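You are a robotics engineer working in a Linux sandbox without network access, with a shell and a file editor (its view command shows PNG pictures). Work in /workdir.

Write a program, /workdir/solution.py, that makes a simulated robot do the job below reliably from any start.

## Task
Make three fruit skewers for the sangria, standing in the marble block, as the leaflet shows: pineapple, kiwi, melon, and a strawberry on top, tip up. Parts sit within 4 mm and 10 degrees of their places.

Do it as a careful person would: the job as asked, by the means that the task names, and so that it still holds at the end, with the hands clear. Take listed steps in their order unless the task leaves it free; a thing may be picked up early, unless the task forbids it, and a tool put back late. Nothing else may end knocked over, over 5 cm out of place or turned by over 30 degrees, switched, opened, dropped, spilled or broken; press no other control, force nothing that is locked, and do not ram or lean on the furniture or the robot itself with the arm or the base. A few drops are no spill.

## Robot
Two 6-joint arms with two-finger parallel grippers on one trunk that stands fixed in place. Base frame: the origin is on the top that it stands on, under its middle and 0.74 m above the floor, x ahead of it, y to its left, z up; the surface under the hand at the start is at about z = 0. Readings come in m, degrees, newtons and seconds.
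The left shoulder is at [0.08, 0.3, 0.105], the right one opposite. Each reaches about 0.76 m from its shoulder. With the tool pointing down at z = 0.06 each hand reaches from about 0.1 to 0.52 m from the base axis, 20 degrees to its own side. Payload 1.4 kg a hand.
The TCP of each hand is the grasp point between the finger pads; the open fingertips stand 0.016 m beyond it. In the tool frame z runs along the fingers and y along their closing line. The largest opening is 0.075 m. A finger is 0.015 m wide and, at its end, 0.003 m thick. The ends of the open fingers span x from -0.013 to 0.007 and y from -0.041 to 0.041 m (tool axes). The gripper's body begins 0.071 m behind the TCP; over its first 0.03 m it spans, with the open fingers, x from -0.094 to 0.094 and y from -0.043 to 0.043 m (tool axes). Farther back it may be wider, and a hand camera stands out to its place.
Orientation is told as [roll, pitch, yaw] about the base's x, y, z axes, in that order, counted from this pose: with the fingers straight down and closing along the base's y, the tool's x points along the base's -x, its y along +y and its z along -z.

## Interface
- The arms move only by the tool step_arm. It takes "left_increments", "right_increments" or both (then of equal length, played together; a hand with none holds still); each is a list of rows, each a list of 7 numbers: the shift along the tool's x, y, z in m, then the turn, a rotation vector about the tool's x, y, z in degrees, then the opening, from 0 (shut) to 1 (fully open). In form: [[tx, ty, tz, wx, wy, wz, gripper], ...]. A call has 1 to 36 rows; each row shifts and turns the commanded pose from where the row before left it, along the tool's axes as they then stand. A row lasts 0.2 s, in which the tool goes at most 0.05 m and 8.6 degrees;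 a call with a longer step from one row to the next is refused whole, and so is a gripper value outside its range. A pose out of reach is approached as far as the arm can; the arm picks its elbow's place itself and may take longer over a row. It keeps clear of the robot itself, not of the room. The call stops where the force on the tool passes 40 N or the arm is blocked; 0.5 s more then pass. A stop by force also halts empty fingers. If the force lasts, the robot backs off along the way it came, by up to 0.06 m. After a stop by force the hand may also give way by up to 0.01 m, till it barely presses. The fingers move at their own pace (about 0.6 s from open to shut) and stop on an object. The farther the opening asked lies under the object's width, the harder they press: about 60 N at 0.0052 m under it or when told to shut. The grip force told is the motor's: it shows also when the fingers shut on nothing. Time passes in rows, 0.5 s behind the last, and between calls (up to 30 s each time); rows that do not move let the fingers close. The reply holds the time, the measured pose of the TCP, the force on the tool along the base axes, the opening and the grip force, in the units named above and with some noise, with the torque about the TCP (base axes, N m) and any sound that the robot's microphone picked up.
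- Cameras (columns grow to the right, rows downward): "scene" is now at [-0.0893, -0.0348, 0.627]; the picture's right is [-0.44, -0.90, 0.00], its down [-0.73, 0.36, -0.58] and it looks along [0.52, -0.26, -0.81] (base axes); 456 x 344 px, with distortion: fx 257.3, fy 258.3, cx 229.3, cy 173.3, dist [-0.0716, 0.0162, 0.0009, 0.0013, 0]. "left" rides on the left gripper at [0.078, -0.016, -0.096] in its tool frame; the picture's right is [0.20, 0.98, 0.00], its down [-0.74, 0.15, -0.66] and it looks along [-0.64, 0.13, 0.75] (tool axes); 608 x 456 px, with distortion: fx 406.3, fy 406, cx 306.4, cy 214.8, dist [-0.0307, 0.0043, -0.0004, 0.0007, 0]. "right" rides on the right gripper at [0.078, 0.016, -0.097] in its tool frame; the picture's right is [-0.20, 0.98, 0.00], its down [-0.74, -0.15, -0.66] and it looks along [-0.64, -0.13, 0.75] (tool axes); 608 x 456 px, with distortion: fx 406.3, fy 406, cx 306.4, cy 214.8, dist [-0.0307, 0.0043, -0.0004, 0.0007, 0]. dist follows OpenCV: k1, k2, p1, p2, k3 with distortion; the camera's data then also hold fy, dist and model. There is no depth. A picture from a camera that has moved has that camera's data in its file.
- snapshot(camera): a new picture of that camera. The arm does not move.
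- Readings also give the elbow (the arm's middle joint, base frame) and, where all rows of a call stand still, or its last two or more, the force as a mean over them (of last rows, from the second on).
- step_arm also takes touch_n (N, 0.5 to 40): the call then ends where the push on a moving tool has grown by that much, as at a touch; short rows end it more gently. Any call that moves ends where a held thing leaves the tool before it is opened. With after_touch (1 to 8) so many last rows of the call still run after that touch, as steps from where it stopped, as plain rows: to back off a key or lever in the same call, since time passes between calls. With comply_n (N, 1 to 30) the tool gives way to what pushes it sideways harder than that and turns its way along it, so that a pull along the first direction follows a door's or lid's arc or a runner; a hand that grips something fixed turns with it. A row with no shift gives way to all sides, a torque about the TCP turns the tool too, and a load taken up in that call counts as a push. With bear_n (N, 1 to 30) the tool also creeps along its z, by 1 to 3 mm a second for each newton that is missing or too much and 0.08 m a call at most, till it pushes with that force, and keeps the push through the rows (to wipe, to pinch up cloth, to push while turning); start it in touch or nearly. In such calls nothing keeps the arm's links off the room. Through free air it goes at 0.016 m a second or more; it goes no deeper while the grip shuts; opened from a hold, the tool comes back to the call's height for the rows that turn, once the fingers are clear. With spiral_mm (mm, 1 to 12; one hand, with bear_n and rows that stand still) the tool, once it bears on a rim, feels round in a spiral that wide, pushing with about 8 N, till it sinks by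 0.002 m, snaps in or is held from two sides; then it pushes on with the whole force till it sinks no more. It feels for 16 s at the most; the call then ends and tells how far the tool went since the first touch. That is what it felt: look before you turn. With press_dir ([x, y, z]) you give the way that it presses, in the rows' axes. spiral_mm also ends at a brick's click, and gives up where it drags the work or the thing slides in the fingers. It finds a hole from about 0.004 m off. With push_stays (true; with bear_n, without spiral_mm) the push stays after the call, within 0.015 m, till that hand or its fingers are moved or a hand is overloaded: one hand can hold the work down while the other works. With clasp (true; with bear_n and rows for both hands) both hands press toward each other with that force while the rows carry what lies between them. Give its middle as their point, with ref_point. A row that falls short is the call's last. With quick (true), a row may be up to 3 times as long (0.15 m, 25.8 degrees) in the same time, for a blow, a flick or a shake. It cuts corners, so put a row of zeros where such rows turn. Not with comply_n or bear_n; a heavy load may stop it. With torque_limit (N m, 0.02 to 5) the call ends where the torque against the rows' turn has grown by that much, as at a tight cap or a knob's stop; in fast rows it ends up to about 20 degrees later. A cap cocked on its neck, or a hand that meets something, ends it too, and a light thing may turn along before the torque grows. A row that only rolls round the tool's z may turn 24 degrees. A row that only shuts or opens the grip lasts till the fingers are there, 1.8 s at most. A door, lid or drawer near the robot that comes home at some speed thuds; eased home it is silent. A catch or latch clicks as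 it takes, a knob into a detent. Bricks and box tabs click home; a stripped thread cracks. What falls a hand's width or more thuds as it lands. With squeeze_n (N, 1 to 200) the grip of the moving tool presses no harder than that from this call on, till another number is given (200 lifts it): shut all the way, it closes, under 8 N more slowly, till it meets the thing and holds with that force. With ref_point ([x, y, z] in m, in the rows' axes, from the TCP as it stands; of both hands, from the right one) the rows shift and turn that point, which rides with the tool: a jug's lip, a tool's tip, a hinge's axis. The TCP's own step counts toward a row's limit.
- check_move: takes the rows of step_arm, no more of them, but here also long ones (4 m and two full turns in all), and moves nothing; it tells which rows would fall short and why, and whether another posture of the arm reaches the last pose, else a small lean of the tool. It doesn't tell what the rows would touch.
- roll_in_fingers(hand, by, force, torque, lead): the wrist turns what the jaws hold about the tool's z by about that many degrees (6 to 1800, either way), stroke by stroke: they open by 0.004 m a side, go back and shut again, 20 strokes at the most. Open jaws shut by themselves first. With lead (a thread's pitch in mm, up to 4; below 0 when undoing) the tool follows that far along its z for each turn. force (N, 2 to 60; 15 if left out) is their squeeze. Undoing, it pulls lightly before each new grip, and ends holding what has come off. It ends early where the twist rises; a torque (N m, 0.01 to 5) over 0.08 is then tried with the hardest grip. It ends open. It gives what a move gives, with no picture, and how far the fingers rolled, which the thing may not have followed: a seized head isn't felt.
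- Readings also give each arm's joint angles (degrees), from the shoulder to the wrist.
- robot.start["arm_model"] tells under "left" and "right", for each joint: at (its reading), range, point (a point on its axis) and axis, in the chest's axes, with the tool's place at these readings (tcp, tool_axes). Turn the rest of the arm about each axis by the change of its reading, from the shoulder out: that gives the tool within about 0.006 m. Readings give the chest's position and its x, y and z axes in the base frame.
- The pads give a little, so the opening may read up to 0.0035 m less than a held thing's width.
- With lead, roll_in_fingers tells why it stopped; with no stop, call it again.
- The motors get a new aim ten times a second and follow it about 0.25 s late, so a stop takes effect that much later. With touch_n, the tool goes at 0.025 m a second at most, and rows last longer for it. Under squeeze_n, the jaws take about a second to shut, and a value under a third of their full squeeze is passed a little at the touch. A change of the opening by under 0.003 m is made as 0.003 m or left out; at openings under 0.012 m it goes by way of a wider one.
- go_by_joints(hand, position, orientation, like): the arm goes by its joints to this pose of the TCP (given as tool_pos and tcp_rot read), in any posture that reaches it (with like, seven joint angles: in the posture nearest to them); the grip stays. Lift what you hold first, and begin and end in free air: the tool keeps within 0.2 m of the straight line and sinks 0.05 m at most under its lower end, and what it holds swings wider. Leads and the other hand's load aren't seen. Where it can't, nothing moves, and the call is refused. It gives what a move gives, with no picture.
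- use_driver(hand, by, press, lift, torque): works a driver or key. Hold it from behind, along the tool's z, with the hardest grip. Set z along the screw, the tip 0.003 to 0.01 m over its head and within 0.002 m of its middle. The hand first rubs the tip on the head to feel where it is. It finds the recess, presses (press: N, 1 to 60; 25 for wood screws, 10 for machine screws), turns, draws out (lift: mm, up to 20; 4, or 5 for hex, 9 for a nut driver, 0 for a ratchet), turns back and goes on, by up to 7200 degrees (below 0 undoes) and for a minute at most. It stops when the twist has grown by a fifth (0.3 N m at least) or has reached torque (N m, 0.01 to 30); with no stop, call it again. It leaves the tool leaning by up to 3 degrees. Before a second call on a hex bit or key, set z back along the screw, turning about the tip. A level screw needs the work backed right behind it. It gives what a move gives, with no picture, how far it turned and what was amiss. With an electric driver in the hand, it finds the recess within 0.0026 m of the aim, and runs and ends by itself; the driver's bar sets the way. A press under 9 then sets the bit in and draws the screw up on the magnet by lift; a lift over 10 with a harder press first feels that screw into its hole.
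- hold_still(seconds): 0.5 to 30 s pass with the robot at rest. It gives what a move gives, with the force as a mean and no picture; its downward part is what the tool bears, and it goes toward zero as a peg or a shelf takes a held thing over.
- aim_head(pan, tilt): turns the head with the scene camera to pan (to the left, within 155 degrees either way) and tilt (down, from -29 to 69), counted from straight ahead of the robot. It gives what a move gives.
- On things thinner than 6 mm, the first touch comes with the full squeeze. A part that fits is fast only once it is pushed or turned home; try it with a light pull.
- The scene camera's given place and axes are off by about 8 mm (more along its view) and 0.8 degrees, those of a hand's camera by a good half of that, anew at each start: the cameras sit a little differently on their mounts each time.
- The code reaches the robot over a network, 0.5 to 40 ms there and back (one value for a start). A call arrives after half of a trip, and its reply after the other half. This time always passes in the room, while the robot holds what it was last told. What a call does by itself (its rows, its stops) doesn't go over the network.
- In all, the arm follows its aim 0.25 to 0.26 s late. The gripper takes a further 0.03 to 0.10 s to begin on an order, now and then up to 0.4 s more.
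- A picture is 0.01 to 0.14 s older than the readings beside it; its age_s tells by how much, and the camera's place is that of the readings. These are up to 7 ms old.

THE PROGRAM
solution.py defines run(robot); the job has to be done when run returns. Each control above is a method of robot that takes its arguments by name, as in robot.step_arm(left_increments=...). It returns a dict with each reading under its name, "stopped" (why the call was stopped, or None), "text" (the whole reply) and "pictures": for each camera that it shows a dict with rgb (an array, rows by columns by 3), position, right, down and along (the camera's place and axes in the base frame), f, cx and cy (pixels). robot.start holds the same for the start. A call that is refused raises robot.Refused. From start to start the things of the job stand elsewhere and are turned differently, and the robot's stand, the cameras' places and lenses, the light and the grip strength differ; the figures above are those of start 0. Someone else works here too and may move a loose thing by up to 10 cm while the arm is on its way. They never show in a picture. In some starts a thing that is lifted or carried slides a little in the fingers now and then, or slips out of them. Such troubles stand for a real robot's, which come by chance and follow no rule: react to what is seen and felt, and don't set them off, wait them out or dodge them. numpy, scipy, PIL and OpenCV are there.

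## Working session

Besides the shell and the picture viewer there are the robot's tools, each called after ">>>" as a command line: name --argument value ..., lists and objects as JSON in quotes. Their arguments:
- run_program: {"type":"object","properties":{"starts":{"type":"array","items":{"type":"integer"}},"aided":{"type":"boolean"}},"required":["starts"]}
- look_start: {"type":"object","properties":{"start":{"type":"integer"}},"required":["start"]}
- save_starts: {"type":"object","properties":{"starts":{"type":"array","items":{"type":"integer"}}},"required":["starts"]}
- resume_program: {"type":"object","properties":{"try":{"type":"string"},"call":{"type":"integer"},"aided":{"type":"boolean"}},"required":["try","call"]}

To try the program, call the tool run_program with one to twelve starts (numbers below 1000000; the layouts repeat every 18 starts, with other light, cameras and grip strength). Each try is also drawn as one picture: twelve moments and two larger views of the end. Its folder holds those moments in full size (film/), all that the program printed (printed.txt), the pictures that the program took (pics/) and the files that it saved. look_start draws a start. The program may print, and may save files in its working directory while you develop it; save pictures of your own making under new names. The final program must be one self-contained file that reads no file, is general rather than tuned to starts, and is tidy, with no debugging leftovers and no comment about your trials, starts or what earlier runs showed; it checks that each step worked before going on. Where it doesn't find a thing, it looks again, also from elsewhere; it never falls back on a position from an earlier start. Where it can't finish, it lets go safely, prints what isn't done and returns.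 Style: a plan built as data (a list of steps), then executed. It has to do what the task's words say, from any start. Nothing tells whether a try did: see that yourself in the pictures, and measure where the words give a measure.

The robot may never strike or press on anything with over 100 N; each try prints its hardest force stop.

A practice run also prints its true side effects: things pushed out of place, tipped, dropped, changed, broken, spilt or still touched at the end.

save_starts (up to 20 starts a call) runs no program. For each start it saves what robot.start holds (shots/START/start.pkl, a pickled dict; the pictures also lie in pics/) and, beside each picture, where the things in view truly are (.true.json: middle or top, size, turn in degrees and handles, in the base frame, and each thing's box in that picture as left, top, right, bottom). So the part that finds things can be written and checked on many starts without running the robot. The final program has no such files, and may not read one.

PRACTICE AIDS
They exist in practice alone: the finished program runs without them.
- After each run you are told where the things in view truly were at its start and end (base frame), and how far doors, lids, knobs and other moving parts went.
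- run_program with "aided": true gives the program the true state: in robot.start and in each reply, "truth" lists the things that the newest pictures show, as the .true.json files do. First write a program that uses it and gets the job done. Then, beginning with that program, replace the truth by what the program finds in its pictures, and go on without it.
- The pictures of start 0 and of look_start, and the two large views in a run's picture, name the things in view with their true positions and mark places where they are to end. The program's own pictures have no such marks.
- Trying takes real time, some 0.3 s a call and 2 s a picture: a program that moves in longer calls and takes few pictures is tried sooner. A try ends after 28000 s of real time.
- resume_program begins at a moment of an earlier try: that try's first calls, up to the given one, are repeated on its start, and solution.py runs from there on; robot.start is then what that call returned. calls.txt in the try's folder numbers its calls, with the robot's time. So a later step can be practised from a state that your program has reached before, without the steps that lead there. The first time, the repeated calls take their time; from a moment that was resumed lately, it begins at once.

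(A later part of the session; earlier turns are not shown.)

```bash
cd /workdir; for r in 0 3 14; do echo == $r; grep -E "pinch|choose|STOPPED" runs/014_start$r/log.txt | sed -E 's/choose ([a-z]+) hole ([0-9]) ([a-z]+) at.*tilt ([0-9]).*/\1 \2 \3/; s/STOPPED stopped in row ([0-9]+).*/STOP\1/; s/pinch//' | tr '\n' ';' | cut -c1-2600; echo; done; sed -n '/choose skewer/,$p' runs/014_start8/log.txt | cut -c1-200 | head -50
```

```text
== 0
39 skewer 2 right;45  [(2.7, 59.9)];62 skewer 1 right;67  [(2.7, 60.6)];106 skewer 0 right;115  [(2.7, 59.9)];129 pineapple 2 right;134  [(28.5, 3.8)];147 pineapple 1 right;153  [(27.3, 9.4)];170 pineapple 0 right;180  [(28.1, 4.4)];194 kiwi 2 right;199  [(37.8, 3.9)];215 kiwi 1 right;222 STOP1;222 kiwi 1 right;228 STOP1;228 kiwi 1 right;238 STOP1;238 kiwi 1 right;249  [(37.8, 4.7)];262 kiwi 0 right;281  [(37.8, 0.1), (36.7, 0.1), (35.9, 0.1)];283 kiwi 0 right;288 kiwi 0 right;298 STOP1;298 kiwi 0 right;306  [(37.8, 4.7)];321 melon 2 right;328  [(26.9, 52.3)];376 melon 1 right;383  [(28.5, 1.1), (26.9, 57.5)];384 STOP1;403 melon 0 right;410  [(27.7, 13.5)];426 strawberry 2 right;431 STOP1;431 strawberry 2 right;435 strawberry 2 right;445  [(30.4, 4.0)];457 strawberry 1 right;462 STOP1;462 strawberry 1 right;475  [(30.8, 4.2)];

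== 3
48 skewer 0 right;54  [(2.7, 57.8)];70 skewer 1 right;75  [(2.7, 57.9)];88 skewer 2 right;94  [(3.0, 57.6)];108 pineapple 0 right;113 STOP1;113 pineapple 0 right;120  [(28.1, 3.9)];134 pineapple 1 left;142  [(27.3, 9.9)];159 pineapple 2 right;175  [(27.3, 9.3)];189 kiwi 0 right;194 STOP1;194 kiwi 0 right;201  [(37.5, 3.6)];203 STOP15;216 kiwi 1 right;221 STOP1;221 kiwi 1 right;228 STOP1;228 kiwi 1 right;235 STOP1;235 kiwi 1 right;241  [(37.8, 4.8)];255 kiwi 2 left;267 STOP1;267 kiwi 2 left;322 kiwi 2 left;

== 14
29 skewer 2 left;37  [(2.7, 56.7)];51 skewer 1 left;56  [(2.7, 57.1)];74 skewer 0 left;80  [(2.7, 57.2)];94 pineapple 2 left;102  [(28.5, 3.9)];114 pineapple 1 left;120  [(28.1, 3.4)];133 pineapple 0 left;139 STOP1;139 pineapple 0 left;145  [(28.1, 3.9)];158 kiwi 2 left;164  [(37.8, 4.7)];184 kiwi 1 left;193 STOP1;193 kiwi 1 left;200  [(37.8, 3.2)];214 kiwi 0 left;220 STOP1;220 kiwi 0 left;234  [(37.8, 4.0)];249 melon 2 left;258  [(28.5, 2.7)];270 melon 1 left;279 STOP1;279 melon 1 left;289 STOP1;289 melon 1 left;299 STOP1;299 melon 1 left;313  [(26.9, 52.6)];327 melon 0 left;336  [(27.7, 13.0)];351 strawberry 2 left;356  [(30.4, 5.5)];369 strawberry 1 left;382 STOP1;382 strawberry 1 left;386 strawberry 1 left;395 STOP1;395 strawberry 1 left;404  [(30.4, 3.9)];

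30 choose skewer hole 2 right at [ 447. -332.    6.] tilt 2 t=93s
32   move r 2 legs to [ -9.   8. 100.  54.  82. -18.] [ 392. -349.  107.] off [ 0.6  0.2 -0.2] F [-0.7, -0.7, 1.6]
33   look r sk 0.92/237 c2 | bl hid| sk 0.92/170 c0 | sk 0.87/97 c1 | ho 0.99/271 c1 | 
34   move r 1 legs to [ -6.  18.  87.  56.  83. -16.] [ 441. -333.  107.] off [ 0.2 -0.6 -0.4] F [-5.4, -0.6, -2.1]
34 settle 0 calls, left [ 0.2 -0.9 -0.2]
35 pinch [(2.8, 57.6)]
36   move r 1 legs to [ -6.  19.  79.  64.  83. -15.] [ 442. -333.  138.] off [0.1 0.3 0.2] F [-5.1, 0.7, -2.5]
37   move r 2 legs to [-17.  -9. 106.  64.  88.  -0.] [ 305. -370.  152.] off [ 0.8  0.3 -0.2] F [1.1, -2.0, 1.7]
38   look r sk 0.90/220 c0 | bl 1.00/28 c0 | sk 0.90/191 c0 | ki 0.97/32 p0.8 c1 | sk 0.81/79 c0 | ki 0.98/82 p0.8 c1 | H[ 0.1  0.  -1.2] -18
39   move r 1 legs to [-17. -10. 111.  60.  88.  -1.] [ 307. -369.  135.] off [-0.7 -1.2  0.5] F [4.1, -1.7, 1.8]
40 settle 1 calls, left [-0.4 -0.   0.7]
41   look r sk 0.90/221 c1 | bl 0.97/31 c0 | sk 0.88/197 c0 | ki 0.97/84 p0.8 c0 | sk 0.79/54 c0 | ho 0.99/210 c2 | H[ 0.   0.  -1.3] -18
42   move r 1 legs to [-17. -10. 113.  57.  88.  -1.] [ 306. -369.  124.] off [0.  0.2 0.6] F [2.2, -0.7, 1.8]
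43   look r sk 0.92/206 c0 | bl hid| sk 0.90/199 c8 | ki 0.95/84 p0.7 c1 | sk 0.83/45 c0 | ho 1.00/211 c2 | H[ 0.   0.  -1.4] -18
44   move r 1 legs to [-17. -10. 109.  61.  88.  -2.] [ 306. -370.  140.] off [ 0.3 -0.2  1.2] F [-2.3, 0.9, -2.9]
45   look r sk 0.87/214 c0 | bl 1.00/31 c0 | sk 0.89/196 c0 | sk 0.78/62 c0 | ki 0.97/84 p0.8 c0 | ho 0.99/208 c1 | H[ 0.   0.1 -1.4] -18
46   move r 1 legs to [-17. -10. 110.  60.  88.  -1.] [ 309. -371.  135.] off [-0.5  0.3  0.6] F [-0.2, 0.0, 0.9]
46 settle 0 calls, left [-0.4 -0.   0.4]
47   look r sk 0.89/219 c0 | bl 1.00/29 c1 | sk 0.87/192 c0 | sk 0.80/69 c0 | ki 1.00/88 p0.8 c0 | ho 0.99/216 c1 | H[ 0.   0.1 -1.5] -18
48   move r 1 legs to [-17. -10. 113.  57.  88.  -0.] [ 308. -370.  131.] off [ 0.5 -0.7 -7.3] F [1.9, -1.3, 7.5]
49   look r sk 0.91/217 c0 | bl 1.00/22 c0 | sk 0.89/196 c0 | ki 0.97/85 p0.8 c0 | sk 0.86/75 c0 | ho 0.99/217 c0 | H[ 0.   0.1 -1.5] -18
50   move r 1 legs to [-17.  -9. 109.  61.  88.  -1.] [ 310. -371.  138.] off [-0.4  0.2  2.5] F [-3.2, 0.2, -2.0]
51   look r sk 0.86/211 c0 | bl 1.00/26 c0 | sk 0.88/192 c1 | sk 0.83/74 c0 | ki 0.99/86 p0.8 c0 | ho 1.00/217 c0 | H[ 0.   0.1 -1.5] -18
52   move r 1 legs to [-17. -11. 111.  60.  88.  -1.] [ 304. -371.  135.] off [-0.5  1.9 -0.3] F [2.9, -1.2, 2.8]
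55 settle 3 calls, left [-0.1 -0.2 -1.2]
56   look r sk 0.90/219 c0 | bl 1.00/30 c1 | sk 0.88/186 c1 | sk 0.82/78 c0 | ki 0.99/83 p0.7 c0 | ho 1.00/223 c1 | H[-0.   0.  -1.5] -18
57   move r 1 legs to [-17. -11. 114.  57.  88.  -1.] [ 305. -371.  126.] off [-1.8 -0.4 -2.1] F [1.2, -0.6, 2.4]
58   look r sk 0.91/206 c0 | bl hid| sk 0.86/185 c4 | ki 0.99/86 p0.7 c3 | sk 0.83/60 c1 | ho 0.99/214 c1 | H[ 0.   0.1 -1.5] -18
59   move r 1 legs to [-17. -11. 110.  61.  88.   1.] [ 302. -370.  142.] off [1.2 0.6 0.7] F [-0.9, 0.5, -2.2]
60   look r sk 0.91/221 c0 | bl 0.97/32 c1 | sk 0.90/194 c2 | sk 0.90/87 c1 | ki 0.99/82 p0.8 c0 | ho 0.99/218 c1 | H[ 0.   0.  -1.5] -18
61   move r 1 legs to [-17.  -9. 110.  60.  88.  -0.] [ 311. -371.  135.] off [-0.1 -0.7  0.2] F [-3.7, 0.5, -2.0]
67 settle 6 calls, left [ 0.1 -0.1 -0. ]
68   look r sk 0.89/219 c0 | bl 1.00/25 c0 | sk 0.87/198 c0 | sk 0.83/55 c0 | ki 0.98/88 p0.8 c0 | ho 1.00/210 c0 | H[-0.   0.1 -1.5] -18
69   move r 1 legs to [-17.  -9. 113.  57.  88.  -1.] [ 311. -371.  132.] off [ 0.9  0.4 -7.3] F [1.2, -0.4, 6.5]
70   look r sk 0.92/220 c0 | bl 1.00/14 c0 | sk 0.86/194 c2 | ki 0.98/87 p0.8 c0 | sk 0.83/70 c0 | ho 0.99/216 c0 | H[-0.   0.1 -1.5] -18
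71   move r 1 legs to [-17.  -9. 108.  61.  87.  -2.] [ 311. -371.  138.] off [ 0.6 -0.3  3.3] F [-3.4, 1.1, -2.9]
72   look r sk 0.89/220 c0 | bl 1.00/24 c2 | sk 0.88/200 c2 | sk 0.81/60 c0 | ki 0.97/86 p0.8 c0 | ho 0.99/210 c0 | H[ 0.   0.1 -1.5] -18
73   move r 1 legs to [-17. -11. 112.  60.  88.  -1.] [ 301. -369.  134.] off [-0.1  0.5  1.2] F [3.8, -0.1, 2.3]
75 settle 2 calls, left [-0.2  0.1  1.4]
76   look r sk 0.90/220 c0 | bl 1.00/18 c0 | sk 0.88/196 c0 | ki 0.98/83 p0.7 c0 | sk 0.90/61 c0 | ho 0.99/208 c0 | H[ 0.   0.1 -1.5] -18
77   move r 1 legs to [-17. -12. 115.  57.  88.  -1.] [ 301. -369.  132.] off [-0.5 -0.7 -7.3] F [1.0, -0.7, 7.7]
78   look r sk 0.90/215 c0 | bl 1.00/16 c1 | sk 0.86/193 c1 | ki 0.98/84 p0.7 c0 | sk 0.81/62 c0 | ho 0.98/209 c1 | H[ 0.   0.1 -1.5] -18
79   move r 1 legs to [-17. -11. 111.  61.  87.  -1.] [ 301. -368.  137.] off [-0.3 -1.6  2.3] F [-2.2, 0.7, -2.7]
79 PRINT skewer 1: the skewer does not go on
80   move r 1 legs to [-17. -10. 107.  63.  88.  -1.] [ 306. -370.  150.] off [ 0.1 -0.2  0.8] F [-3.3, 1.1, -3.2]
81   look r sk 0.89/217 c0 | bl 1.00/25 c0 | sk 0.91/195 c0 | sk 0.84/81 c0 | ki 0.99/84 p0.8 c0 | ho 0.99/213 c0 | H[ 0.   0.1 -1.5] -18
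82   move r 1 legs to [-17. -10. 111.  60.  88.  -1.] [ 306. -371.  135.] off [-0.5  0.5  0.4] F [0.6, -1.5, 1.4]
83 settle 1 calls, left [-0.2 -0.1  0.6]
84   look r sk 0.88/217 c0 | bl 1.00/32 c0 | sk 0.86/192 c0 | sk 0.81/67 c0 | ki 0.99/86 p0.8 c0 | ho 0.99/212 c0 | H[ 0.   0.1 -1.5] -18
85   move r 1 legs to [-17. -10. 114.  57.  88.  -1.] [ 306. -371.  124.] off [0.1 0.7 0.3] F [3.3, 0.4, 2.2]
```

```bash
cd /workdir; wc -l dev/src/*.py; cat dev/src/00_head.py dev/src/10_belief.py dev/src/20_shapes.py
```

```text
  116 dev/src/00_head.py
   73 dev/src/10_belief.py
  107 dev/src/20_shapes.py
  201 dev/src/30_vision.py
   52 dev/src/35_topview.py
  312 dev/src/40_arm.py
   87 dev/src/50_space.py
  271 dev/src/60_scene.py
  257 dev/src/70_job.py
 1476 total
"""Three fruit skewers, standing in the marble block.

The arms are soft and their readings are a few degrees off, so everything rests on the cameras:
  Belief   one Kalman filter over the arms' errors, the cameras' mounts and the poses of all things
  Picture  finds the outline of a known shape and hands what it measured to the belief
  Arm      kinematics, and moves that allow for the joints' friction
  Space    clearances and collision-free routes
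  Job      the plan (a list of steps) and the skills that carry each step out and check it
Lengths are in metres and angles in radians, unless MM or DEG says otherwise.
"""
from collections import namedtuple
from functools import lru_cache
from itertools import cycle, product

import cv2
import numpy as np
from scipy.optimize import linear_sum_assignment
from scipy.spatial import ConvexHull
from scipy.spatial.distance import cdist
from scipy.spatial.transform import Rotation

MM, DEG = 1e-3, np.pi / 180
UP = np.array([0.0, 0.0, 1.0])
norm = np.linalg.norm


class Trouble(Exception):
    """A step did not work; it may be tried again from the state that is left."""


class NoWay(Trouble):
    """An arm cannot get to a pose."""


class Blocked(Trouble):
    """A step cannot be begun."""


class Unseen(Trouble):
    """A thing is not where it was thought to be."""

    def __init__(self, thing):
        super().__init__(f'the {thing.shape.name} is not where it was thought to be')
        self.thing = thing


# ---------------------------------------------------------------- geometry

def rigid(matrix, shift):
    """Pose(s) from rotation matrices and positions."""
    shift = np.asarray(shift, float)
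    out = np.zeros(np.broadcast_shapes(matrix.shape[:-2], shift.shape[:-1]) + (4, 4))
    out[..., :3, :3], out[..., :3, 3], out[..., 3, 3] = matrix, shift, 1
    return out


def pose(shift=(0, 0, 0), turn=(0.0, 0.0, 0.0)):
    """Pose(s) from positions and rotation vectors."""
    return rigid(Rotation.from_rotvec(turn).as_matrix(), shift)


def inverse(T):
    back = np.swapaxes(T[..., :3, :3], -1, -2)
    return rigid(back, -(back @ T[..., :3, 3:])[..., 0])


def carry(T, points):
    """Points of a frame, seen from outside it."""
    return np.asarray(points, float) @ np.swapaxes(T[..., :3, :3], -1, -2) + (
        T[..., None, :3, 3] if T.ndim > 2 else T[:3, 3])


def rotation_vector(R):
    axis = (R - np.swapaxes(R, -1, -2))[..., (2, 0, 1), (1, 2, 0)] + 1e-14
    sine = norm(axis, axis=-1, keepdims=True)
    return axis / sine * np.arctan2(sine, np.trace(R, axis1=-2, axis2=-1)[..., None] - 1)


def change(A, B):
    """Shift and rotation vector that lead from A to B, in A's axes."""
    step = inverse(A) @ B
    return np.concatenate([step[..., :3, 3], rotation_vector(step[..., :3, :3])], -1)


def adjoint(T):
    """Turns a small (shift, turn) in T's axes into one in the outer axes."""
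    R = T[:3, :3]
    return np.block([[R, np.cross(T[:3, 3], R.T).T], [np.zeros((3, 3)), R]])


def square_up(columns):
    left, _, right = np.linalg.svd(np.array(columns, float).T)
    return left @ right


def pointing(yaw, tilt):
    """Tool axes with the fingers leaning from straight down toward the heading yaw."""
    angles = np.stack(np.broadcast_arrays(yaw, -np.asarray(tilt)), -1)
    return Rotation.from_euler('ZY', angles).as_matrix() @ np.diag([-1.0, 1.0, -1.0])


def heading(vector):
    return np.arctan2(vector[..., 1], vector[..., 0])


def wrap(angle, period=2 * np.pi):
    return (angle + period / 2) % period - period / 2


def lean(T):
    return np.arccos(np.clip(T[2, 2], -1, 1))


def spread(x, y, z, roll, pitch, yaw):
    """Covariance of a pose, from standard deviations in mm and degrees."""
    return np.diag([x * MM, y * MM, z * MM, roll * DEG, pitch * DEG, yaw * DEG]) ** 2


# ---------------------------------------------------------------- belief

class Belief:
    """Joint covariance of all members; each member keeps its own mean and owns six numbers."""

    def __init__(self):
        self.members, self.cov = [], np.zeros((0, 0))

    def admit(self, member):
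        self.members.append(member)
        self.cov = np.pad(self.cov, (0, 6))
        return slice(len(self.cov) - 6, len(self.cov))

    def update(self, jacobian, information, error):
        """Take in that jacobian @ state was measured as error, with the given information matrix."""
        across = self.cov @ jacobian.T
        gain = across @ np.linalg.solve(np.eye(len(error)) + information @ jacobian @ across, information)
        self.cov -= gain @ across.T
        self.cov = (self.cov + self.cov.T) / 2
        step = gain @ error
        for member in self.members:
            member.correct(step[member.slot])


class Unknown:
    """Six uncertain numbers; doubt is their covariance as long as nothing has been learnt about them."""

    def __init__(self, belief, value, doubt):
        self.belief, self.slot, self.value, self.doubt = belief, belief.admit(self), value, doubt
        self.forget(doubt)

    def forget(self, cov):
        """Keep the mean, but be no surer of it than cov."""
        self.belief.cov[self.slot] = self.belief.cov[:, self.slot] = 0
        self.loosen(cov)

    def loosen(self, cov):
        self.belief.cov[self.slot, self.slot] += cov

    def correct(self, step):
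        self.value = self.value + step


class Frame(Unknown):
    """An uncertain pose (value) that rides on a parent, or stands in the room."""

    def __init__(self, belief, value, doubt, parent=None):
        super().__init__(belief, value, doubt)
        self.parent = parent

    def correct(self, step):
        if step.any():
            self.value = self.value @ pose(step[:3], step[3:])

    @property
    def pose(self):
        return self.parent.pose @ self.value if self.parent else self.value

    def twists(self):
        """How the pose moves in the room for each number of the belief."""
        out = self.parent.twists() if self.parent else np.zeros((6, len(self.belief.cov)))
        out[:, self.slot] += adjoint(self.pose)
        return out

    def seen_from(self, other):
        """Jacobian of the pose relative to another frame, in this frame's axes."""
        return adjoint(inverse(self.pose)) @ (self.twists() - other.twists())

    def put(self, value, doubt, parent=None):
        self.value, self.doubt, self.parent = value, doubt, parent
        self.forget(doubt)


# ---------------------------------------------------------------- shapes

class Solid:
    """A convex body."""

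    def __init__(self, points):
        self.points = np.asarray(points, float)
        self.planes = np.unique(ConvexHull(self.points).equations.round(5), axis=0)
        self.centre = (self.points.min(0) + self.points.max(0)) / 2
        self.radius = norm(self.points - self.centre, axis=1).max()

    def distance(self, points):
        """Lower bound of the points' distance from the body, negative inside."""
        return (points @ self.planes[:, :3].T + self.planes[:, 3]).max(-1)

    def hides(self, eye, points, margin):
        """Which points lie behind or inside the body, grown by margin."""
        near = self.planes[:, :3] @ eye + self.planes[:, 3] - margin
        slope = (points - eye) @ self.planes[:, :3].T
        crossing = -near / np.where(slope == 0, 1e-12, slope)
        enter = np.where(slope < 0, crossing, 0).max(1)
        return enter < np.where(slope >= 0, crossing, 1).min(1).clip(max=1)


def lathe(profile, at=(0, 0), flat=0, sides=48):
    """Points of rings (height, radius in mm) round a vertical axis; flat makes them rounded squares."""
    angle = (np.arange(sides) + 0.5) * 2 * np.pi / sides
    ring = np.stack([np.cos(angle), np.sin(angle)], 1)
    return np.vstack([np.c_[at + radius * ring + flat * np.sign(ring), np.full(sides, height)]
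                      for height, radius in profile]) * MM


def box(xs, ys, zs):
    return np.array(list(product(xs, ys, zs)), float) * MM


# solids hide what lies behind them; drawn are convex point clouds whose outlines show in pictures;
# balls (x, y, z, radius) stand for the shape when routes are planned.
Shape = namedtuple('Shape', 'name solids drawn balls height width round')


def fruit_shape(name, profile, flat=0):
    height, width = profile[-1][0], 2 * (flat + max(radius for _, radius in profile))
    bores = [lathe([(level, BORE / 2)]) for level in (0, height)]
    balls = [[*point, 9 * MM] for point in lathe([(height / 2, width / 2 - 7)], sides=8)]
    balls += [[0, 0, (height - 9) * MM, 10 * MM]]
    return Shape(name, [Solid(lathe(profile, flat=flat, sides=12))], [lathe(profile, flat=flat)] + bores,
                 np.array(balls), height * MM, width * MM, not flat)


def stand_shape(name, length, width, height, holes, bore):
    xs, ys = (-length / 2, length / 2), (-width / 2, width / 2)
    drawn = [box(xs, ys, [height])] + [lathe([(height, bore / 2)], at=(x, 0)) for x in holes]
    grid = box(np.linspace(10 - length / 2, length / 2 - 10, 11),
               np.linspace(10 - width / 2, width / 2 - 10, round(width / 19)), [height - 14])
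    return Shape(name, [Solid(box(xs, ys, (0, height)))], drawn, np.c_[grid, np.full(len(grid), 16 * MM)],
                 height * MM, width * MM, False)


def skewer_shape():
    parts = [[(0, 5.2), (3, 6.8), (46, 6.8)], [(45.1, 10.9), (48.1, 10.9)], [(48, 1.93), (152, 1.93), (160, 0.8)]]
    balls = [[0, 0, z, 2.5] for z in range(53, 159, 7)] + [[0, 0, 44, 11.5], [0, 0, 28, 8], [0, 0, 10, 8]]
    drawn = [lathe(part) for part in parts] + [lathe(parts[1][1:])]
    return Shape('skewer', [Solid(lathe(part, sides=12)) for part in parts], drawn,
                 np.array(balls) * MM, 160 * MM, 3.6 * MM, True)


@lru_cache(maxsize=256)
def hand_shape(opening):
    """Fingers (opening in mm) and palm, in the tool's axes; the fingertips are drawn."""
    levels = [(15.1, -6.2, 0, 2.9), (-10.4, -27.8, 0.6, 7.2), (-55, -68, 3.7, 26), (-71, -94, 4, 29)]
    tips, solids = [], [box((-94, 12), (-50, 50), (-71, -101)), box((-6, 10), (-66, 66), (-64, -71))]
    for side in (1, -1):
        cuts = [box((back, 6), side * (opening / 2 + np.array(faces)), [z]) for z, back, *faces in levels]
        solids += [np.vstack(cuts[:2]), np.vstack(cuts[1:])]
        tips.append(np.vstack([*cuts[:2], (cuts[1] + cuts[2]).mean(0) / 2]))
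    return Shape('hand', [Solid(points) for points in solids], tips, None, 0.05, 0, False)


BORE = 7.2
HOLES, SLOTS = (-75, 0, 75), (-55, 0, 55)
BLOCK = stand_shape('block', 220.3, 76.2, 32, HOLES, 14.8)
HOLDER = stand_shape('holder', 169.3, 55.4, 26.1, SLOTS, 17.1)
SKEWER = skewer_shape()
PINEAPPLE = fruit_shape('pineapple', [(0, 4.7), (0.8, 5.5), (18.1, 5.5), (18.9, 4.7)], flat=8.95)
KIWI = fruit_shape('kiwi', [(0, 19.1), (0.65, 19.7), (15.35, 19.7), (16, 19.1)])
MELON = fruit_shape('melon', [(0, 9.3), (5, 13.1), (11.4, 14.4), (17.8, 13.1), (22.8, 9.3)])
STRAWBERRY = fruit_shape('strawberry', [(0, 11), (4, 14.9), (10, 16.3), (16, 15.2), (22, 13.4), (28, 10.3), (32.2, 6.5)])
FRUITS = (PINEAPPLE, KIWI, MELON, STRAWBERRY)
PLATE_FLOOR, SLOT_FLOOR, HOLE_FLOOR, COLLAR = 5 * MM, 6 * MM, 10 * MM, 48 * MM


class Thing(Frame):
    """A frame with a shape; its origin is the middle of its underside."""

    def __init__(self, belief, shape, value, doubt, parent=None):
        super().__init__(belief, value, doubt, parent)
        self.shape = shape

    def point(self, height):
        return carry(self.pose, height * UP)

    @property
    def balls(self):
        return np.c_[carry(self.pose, self.shape.balls[:, :3]), self.shape.balls[:, 3]]
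```

```bash
cd /workdir; cat dev/src/30_vision.py dev/src/35_topview.py
```

```text
# ---------------------------------------------------------------- vision

# Hue, its tolerance (degrees), and the saturations between which a pixel begins to count.
PAINTS = {'pineapple': (-77, 11, 0.50, 0.9), 'kiwi': (-104, 15, 0.12, 0.4),
          'melon': (-48, 12, 0.58, 0.85), 'strawberry': (-8, 20, 0.25, 0.7), 'plate': (130, 25, 0.1, 0.25)}
GREY, TABLE = np.array([0.03, -0.04]), np.array([0.26, -0.42])

Outline = namedtuple('Outline', 'pixels normals flow whole')
Fit = namedtuple('Fit', 'pose information share edges paint')


def lookup(image, pixels):
    """Bilinear samples of an image at an (m, n, 2) array of pixels."""
    return cv2.remap(image, pixels.astype(np.float32), None, cv2.INTER_LINEAR)


def blur(image, sigma):
    return cv2.GaussianBlur(image, (0, 0), sigma)


def camera_pose(data):
    return rigid(square_up([data['right'], data['down'], data['along']]), data['position'])


class Lens:
    """What a camera, whose frame is eye, would see."""

    def __init__(self, data, eye):
        self.eye, self.dist = eye, np.array(data.get('dist', np.zeros(5)), float)
        self.focal = np.array([data['f'], data.get('fy', data['f'])], float)
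        self.middle = np.array([data['cx'], data['cy']], float)
        self.size = np.array(np.shape(data['rgb'])[1::-1])

    def project(self, points):
        """Pixels of points given in the camera's axes."""
        flat = points[..., :2] / points[..., 2:].clip(1e-3)
        x, y = flat[..., 0], flat[..., 1]
        k1, k2, p1, p2, k3 = self.dist
        rr = (x * x + y * y).clip(max=3)
        radial = 1 + rr * (k1 + rr * (k2 + rr * k3))
        bent = np.stack([x * radial + 2 * p1 * x * y + p2 * (rr + 2 * x * x),
                         y * radial + 2 * p2 * x * y + p1 * (rr + 2 * y * y)], -1)
        return bent * self.focal + self.middle

    def inside(self, pixels, border=4):
        return ((pixels > border) & (pixels < self.size - 1 - border)).all(-1)

    def outline(self, shape, place, blockers, spacing=3.0):
        """The visible outline of a shape at a place, and how its pixels flow when the shape moves."""
        view = inverse(self.eye.pose) @ place
        points, tangents = [np.zeros((0, 3))], [np.zeros((0, 3))]
        for cloud in shape.drawn:
            seen = carry(view, cloud)
            if seen[:, 2].min() < 0.02:
                continue
            flat = seen[:, :2] / seen[:, 2:] * self.focal
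            a = cv2.convexHull(flat.astype(np.float32), returnPoints=False).ravel()
            b = np.roll(a, -1)
            ends = np.r_[0, np.cumsum(norm(flat[b] - flat[a], axis=1))]
            step = np.clip(spacing, ends[-1] / 300, ends[-1] / 12)
            along = np.arange(step / 2, ends[-1], step)
            k = np.searchsorted(ends, along) - 1
            t, a, b = (along - ends[k]) / np.diff(ends)[k], a[k], b[k]
            t = t * seen[a, 2] / (t * seen[a, 2] + (1 - t) * seen[b, 2])
            tangents.append(cloud[b] - cloud[a])
            points.append(cloud[a] + t[:, None] * tangents[-1])
        points, tangents = np.vstack(points), np.vstack(tangents)
        pixels = self.project(carry(view, points))
        shown, eye = self.inside(pixels), inverse(view)[:3, 3]
        for solid in shape.solids:
            shown[shown] = ~solid.hides(eye, points[shown], -0.3 * MM)
        for solid, where in blockers:
            relative = inverse(where) @ place
            shown[shown] = ~solid.hides(carry(relative, eye), carry(relative, points[shown]), 0.7 * MM)
        whole, points, pixels = len(points), points[shown], pixels[shown]
        nudged = self.project(carry(view, points[:, None] + 1e-5 * np.eye(3)))
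        slide = np.swapaxes(nudged - pixels[:, None], 1, 2) / 1e-5
        along = np.einsum('nij,nj->ni', slide, tangents[shown])
        normals = along[:, ::-1] * (1, -1) / norm(along, axis=1, keepdims=True)
        flow = np.concatenate([slide, np.cross(points[:, None], slide)], 2)
        flow[..., 5] *= not shape.round
        return Outline(pixels, normals, flow, whole)

    def blockers(self, shape, place, things):
        """The solids of other things that may stand between the camera and the shape."""
        eye, hull = self.eye.pose[:3, 3], np.vstack([solid.points for solid in shape.solids])
        middle = (hull.min(0) + hull.max(0)) / 2
        ray, reach = carry(place, middle) - eye, norm(hull - middle, axis=1).max() + 0.02
        found = []
        for thing in things:
            where = thing.pose
            for solid in thing.shape.solids:
                offset = carry(where, solid.centre) - eye
                nearest = ray * np.clip(offset @ ray / (ray @ ray), 0, 1)
                if norm(offset - nearest) < solid.radius + reach and solid.distance(carry(inverse(where), eye)) > MM:
                    found.append((solid, where))
        return found


class Picture(Lens):
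    """What a camera saw."""

    def __init__(self, data, eye):
        super().__init__(data, eye)
        self.rgb = blur(np.asarray(data['rgb'], np.float32), 0.7)
        self.light = self.rgb.mean(2)
        logs = np.log(self.rgb + 8)
        self.chroma = logs[..., ::2] - logs[..., 1:2] - GREY.astype(np.float32)
        self.colour = (2 * self.rgb - self.light[..., None]) / np.float32(np.sqrt(3))
        dx, dy = (cv2.Sobel(self.colour, cv2.CV_32F, *order, scale=1 / 8) for order in ((1, 0), (0, 1)))
        doubled = np.stack([(dx * dx - dy * dy).sum(2), 2 * (dx * dy).sum(2)], -1)
        self.grain = doubled / (norm(doubled, axis=2) + (0.04 * (self.light + 30)) ** 2)[..., None]
        self.maps = {}

    def paint(self, name):
        """How much each pixel (0 to 1) has the colour of the named shape."""
        if name not in self.maps:
            self.maps[name] = np.zeros_like(self.light)
            if name in PAINTS:
                hue, width, pale, full = PAINTS[name]
                off = wrap(heading(self.chroma) - hue * DEG) / (width * DEG)
                strength = ((norm(self.chroma, axis=2) - pale) / (full - pale)).clip(0, 1)
                self.maps[name] = (np.exp(-off ** 4 / 4) * strength).astype(np.float32)
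        return self.maps[name]

    def search(self, shape, outline, cov, random):
        """The likeliest change of pose within cov, by annealing a swarm over edge and colour maps."""
        values, vectors = np.linalg.eigh(cov)
        root = vectors * np.sqrt(values.clip(0))
        pixels, normals, flow = (part[::1 + len(outline.pixels) // 110] for part in outline[:3])
        flow = flow @ root
        across = np.einsum('ni,nij->nj', normals, flow)
        stiffness = across.T @ across / len(across)
        reach = float(np.sqrt(np.trace(stiffness)))
        if reach < 0.8:
            return np.zeros(6)
        doubled = np.stack([normals[:, 0] ** 2 - normals[:, 1] ** 2, 2 * normals[:, 0] * normals[:, 1]], 1)
        swarm = random.normal(0, 1.4, (int(np.clip(150 * reach, 300, 3000)), 6))
        for level in [4] * (reach > 14) + [2] * (reach > 5) + [1, 1, 0.5]:
            if (shape.name, level) not in self.maps:
                layers = np.dstack([self.grain, self.paint(shape.name)]).astype(np.float32)
                self.maps[shape.name, level] = blur(layers, level)
            layers = self.maps[shape.name, level]
            at = pixels + (swarm @ flow.reshape(-1, 6).T).reshape(len(swarm), -1, 2)
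            score = (lookup(layers, at)[..., :2] * doubled).sum(2).mean(1)
            if shape.name in PAINTS:
                score += (lookup(layers, at - 3 * normals) - lookup(layers, at + 3 * normals))[..., 2].mean(1)
            best = swarm[np.argsort(0.004 * (swarm ** 2).sum(1) - score)[:40]]
            stride = np.linalg.cholesky(np.linalg.inv(stiffness / level ** 2 + 3 * np.eye(6)))
            swarm = np.vstack([best, np.repeat(best, 20, 0) + random.normal(size=(800, 6)) @ stride.T])
        return root @ best[0]

    def edges(self, outline, reach):
        """Offset of the nearest clear edge along each normal, and whether there is one."""
        steps = np.arange(-reach - 1, reach + 1.01, 0.5)
        at = outline.pixels[:, None] + steps[:, None] * outline.normals[:, None]
        profile = lookup(self.colour, at)
        slope = norm(profile[:, 2:] - profile[:, :-2], axis=2)
        left, peak, right = slope[:, :-2], slope[:, 1:-1], slope[:, 2:]
        floor = 0.018 * (lookup(self.light, at)[:, 2:-2] + 30)
        nx, ny = outline.normals.T[..., None]
        grain = lookup(self.grain, at[:, 2:-2])
        square = grain[..., 0] * (nx * nx - ny * ny) + grain[..., 1] * 2 * nx * ny > 0.5 * norm(grain, axis=2)
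        worth = np.sqrt(peak) * np.exp(-(steps[2:-2] / reach) ** 2)
        worth *= (peak >= left) & (peak >= right) & (peak > floor) & square
        pick = np.arange(len(worth)), worth.argmax(1)
        bend = np.minimum(left - 2 * peak + right, -1e-6)[pick]
        return steps[2:-2][pick[1]] + 0.25 * ((left - right)[pick] / bend).clip(-1, 1), worth[pick] > 0

    def fit(self, shape, guess, cov, things, random):
        """Where the shape is near the guess, with the information that its edges give; None if it is hidden."""
        blockers = self.blockers(shape, guess, things)
        outline = self.outline(shape, guess, blockers)
        if len(outline.pixels) < 14:
            return None
        moved = self.search(shape, outline, cov, random)
        prior = np.diag([0] * 6 + [1 / 0.35 ** 2, 1 / 0.15 ** 2, 1 / 0.15 ** 2])
        prior[:6, :6] = np.linalg.inv(cov + spread(0.02, 0.02, 0.02, 0.02, 0.02, 0.02))
        state = np.r_[moved, 0, 0, 0]
        for reach in (4, 3, 2.5):
            linear = state[:6].copy()
            place = guess @ pose(linear[:3], linear[3:])
            outline = self.outline(shape, place, blockers)
            if len(outline.pixels) < 14:
                return None
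            offsets, found = self.edges(outline, reach)
            rows = np.c_[np.einsum('ni,nij->nj', outline.normals, outline.flow), np.ones(len(found)), outline.normals]
            offsets = offsets + rows[:, :6] @ linear
            for tolerance in (reach / 2, 1.0, 0.7, 0.6):
                weight = found / (1 + ((offsets - rows @ state) / tolerance) ** 2) / 0.7 ** 2
                data, pull = rows.T * weight @ rows, rows.T * weight @ offsets
                state = np.linalg.solve(data + prior, pull)
        matched = found & (abs(offsets - rows @ state) < 1)
        unbias = data[:6, 6:] @ np.linalg.inv(data[6:, 6:] + prior[6:, 6:])
        information, pull = data[:6, :6] - unbias @ data[6:, :6], pull[:6] - unbias @ pull[6:]
        error = np.linalg.solve(information + 1e-3 * prior[:6, :6], pull + 1e-3 * prior[:6, :6] @ state[:6])
        core = outline.pixels - 3 * outline.normals
        paint = lookup(self.paint(shape.name), core[None]).mean() if shape.name in PAINTS else 1.0
        return Fit(guess @ pose(state[:3], state[3:6]), (information, error), matched.mean(), matched.sum(), paint)


class TopView:
    """A picture laid flat on the table, for finding things of unknown place; balls hide parts of it."""

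    CELL = 5 * MM

    def __init__(self, picture, height, balls=()):
        self.picture, eye = picture, picture.eye.pose
        x, y = np.meshgrid(np.arange(-0.05, 0.66, self.CELL), np.arange(-0.85, 0.85, self.CELL), indexing='ij')
        self.points = np.stack([x, y, np.full_like(x, height)], -1)
        seen = carry(inverse(eye), self.points)
        rays, self.pixels = seen / norm(seen, axis=2, keepdims=True), picture.project(seen)
        self.valid = picture.inside(self.pixels, 0) & (rays[..., 2] > 0.5)
        for *centre, radius in balls:
            centre = carry(inverse(eye), centre)
            self.valid &= rays @ centre < np.sqrt(max(centre @ centre - radius ** 2, 0))

    def layer(self, image):
        return lookup(image.astype(np.float32), self.pixels) * self.valid

    def peaks(self, score, least, apart):
        """Cells of the local maxima, best first."""
        size = 2 * int(apart / self.CELL) + 1
        cells = np.argwhere((score >= cv2.dilate(score, np.ones((size, size)))) & (score > least) & self.valid)
        return sorted(map(tuple, cells), key=lambda cell: -score[cell])

    def fruit(self, shape):
        """(score, point) of the blobs that have the fruit's colour and size; those on a plate score higher."""
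        paint = self.layer(self.picture.paint(shape.name))
        score = blur(paint, 7 * MM / self.CELL) - 1.3 * blur(paint, 24 * MM / self.CELL)
        plate = blur(self.layer(self.picture.paint('plate')), 24 * MM / self.CELL)
        return [(score[cell] + plate[cell], self.points[cell]) for cell in self.peaks(score, 0.06, 0.025)]

    def stands(self, shape):
        """(score, pose) of the colourless bars that have the block's or the holder's size and shade."""
        picture = self.picture
        wood = self.layer(norm(picture.chroma - (TABLE - GREY), axis=2) < 0.2)
        shade = self.layer(picture.light)
        shade /= np.median(shade[wood > 0.9]) if wood.max() > 0.9 else 128
        grey = ((0.36 - self.layer(norm(picture.chroma, axis=2))) / 0.16).clip(0, 1) * self.valid
        body = grey * ((shade - 0.7) / 0.25 if shape is BLOCK else (0.85 - shade) / 0.3).clip(0, 1)
        half = shape.solids[0].points.max(0)[:2]
        grid = np.stack(np.meshgrid(*[np.arange(-30, 31) * self.CELL] * 2, indexing='ij'), -1)
        yaws, scores = np.arange(0, 180, 6) * DEG, []
        for yaw in yaws:
            beyond = (abs(grid @ pose(turn=yaw * UP)[:2, :2]) - half).max(2)
            inner, outer = (mask / mask.sum() for mask in (beyond < 0, (beyond > 0.012) & (beyond < 0.032)))
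            scores.append(cv2.filter2D(body, -1, inner - 0.7 * outer) + 0.3 * cv2.filter2D(wood, -1, outer - inner))
        best, turn = np.max(scores, 0), yaws[np.argmax(scores, 0)]
        return [(best[cell], pose(self.points[cell] * (1, 1, 0), turn[cell] * UP))
                for cell in self.peaks(best, 0.3, 0.06)]
```

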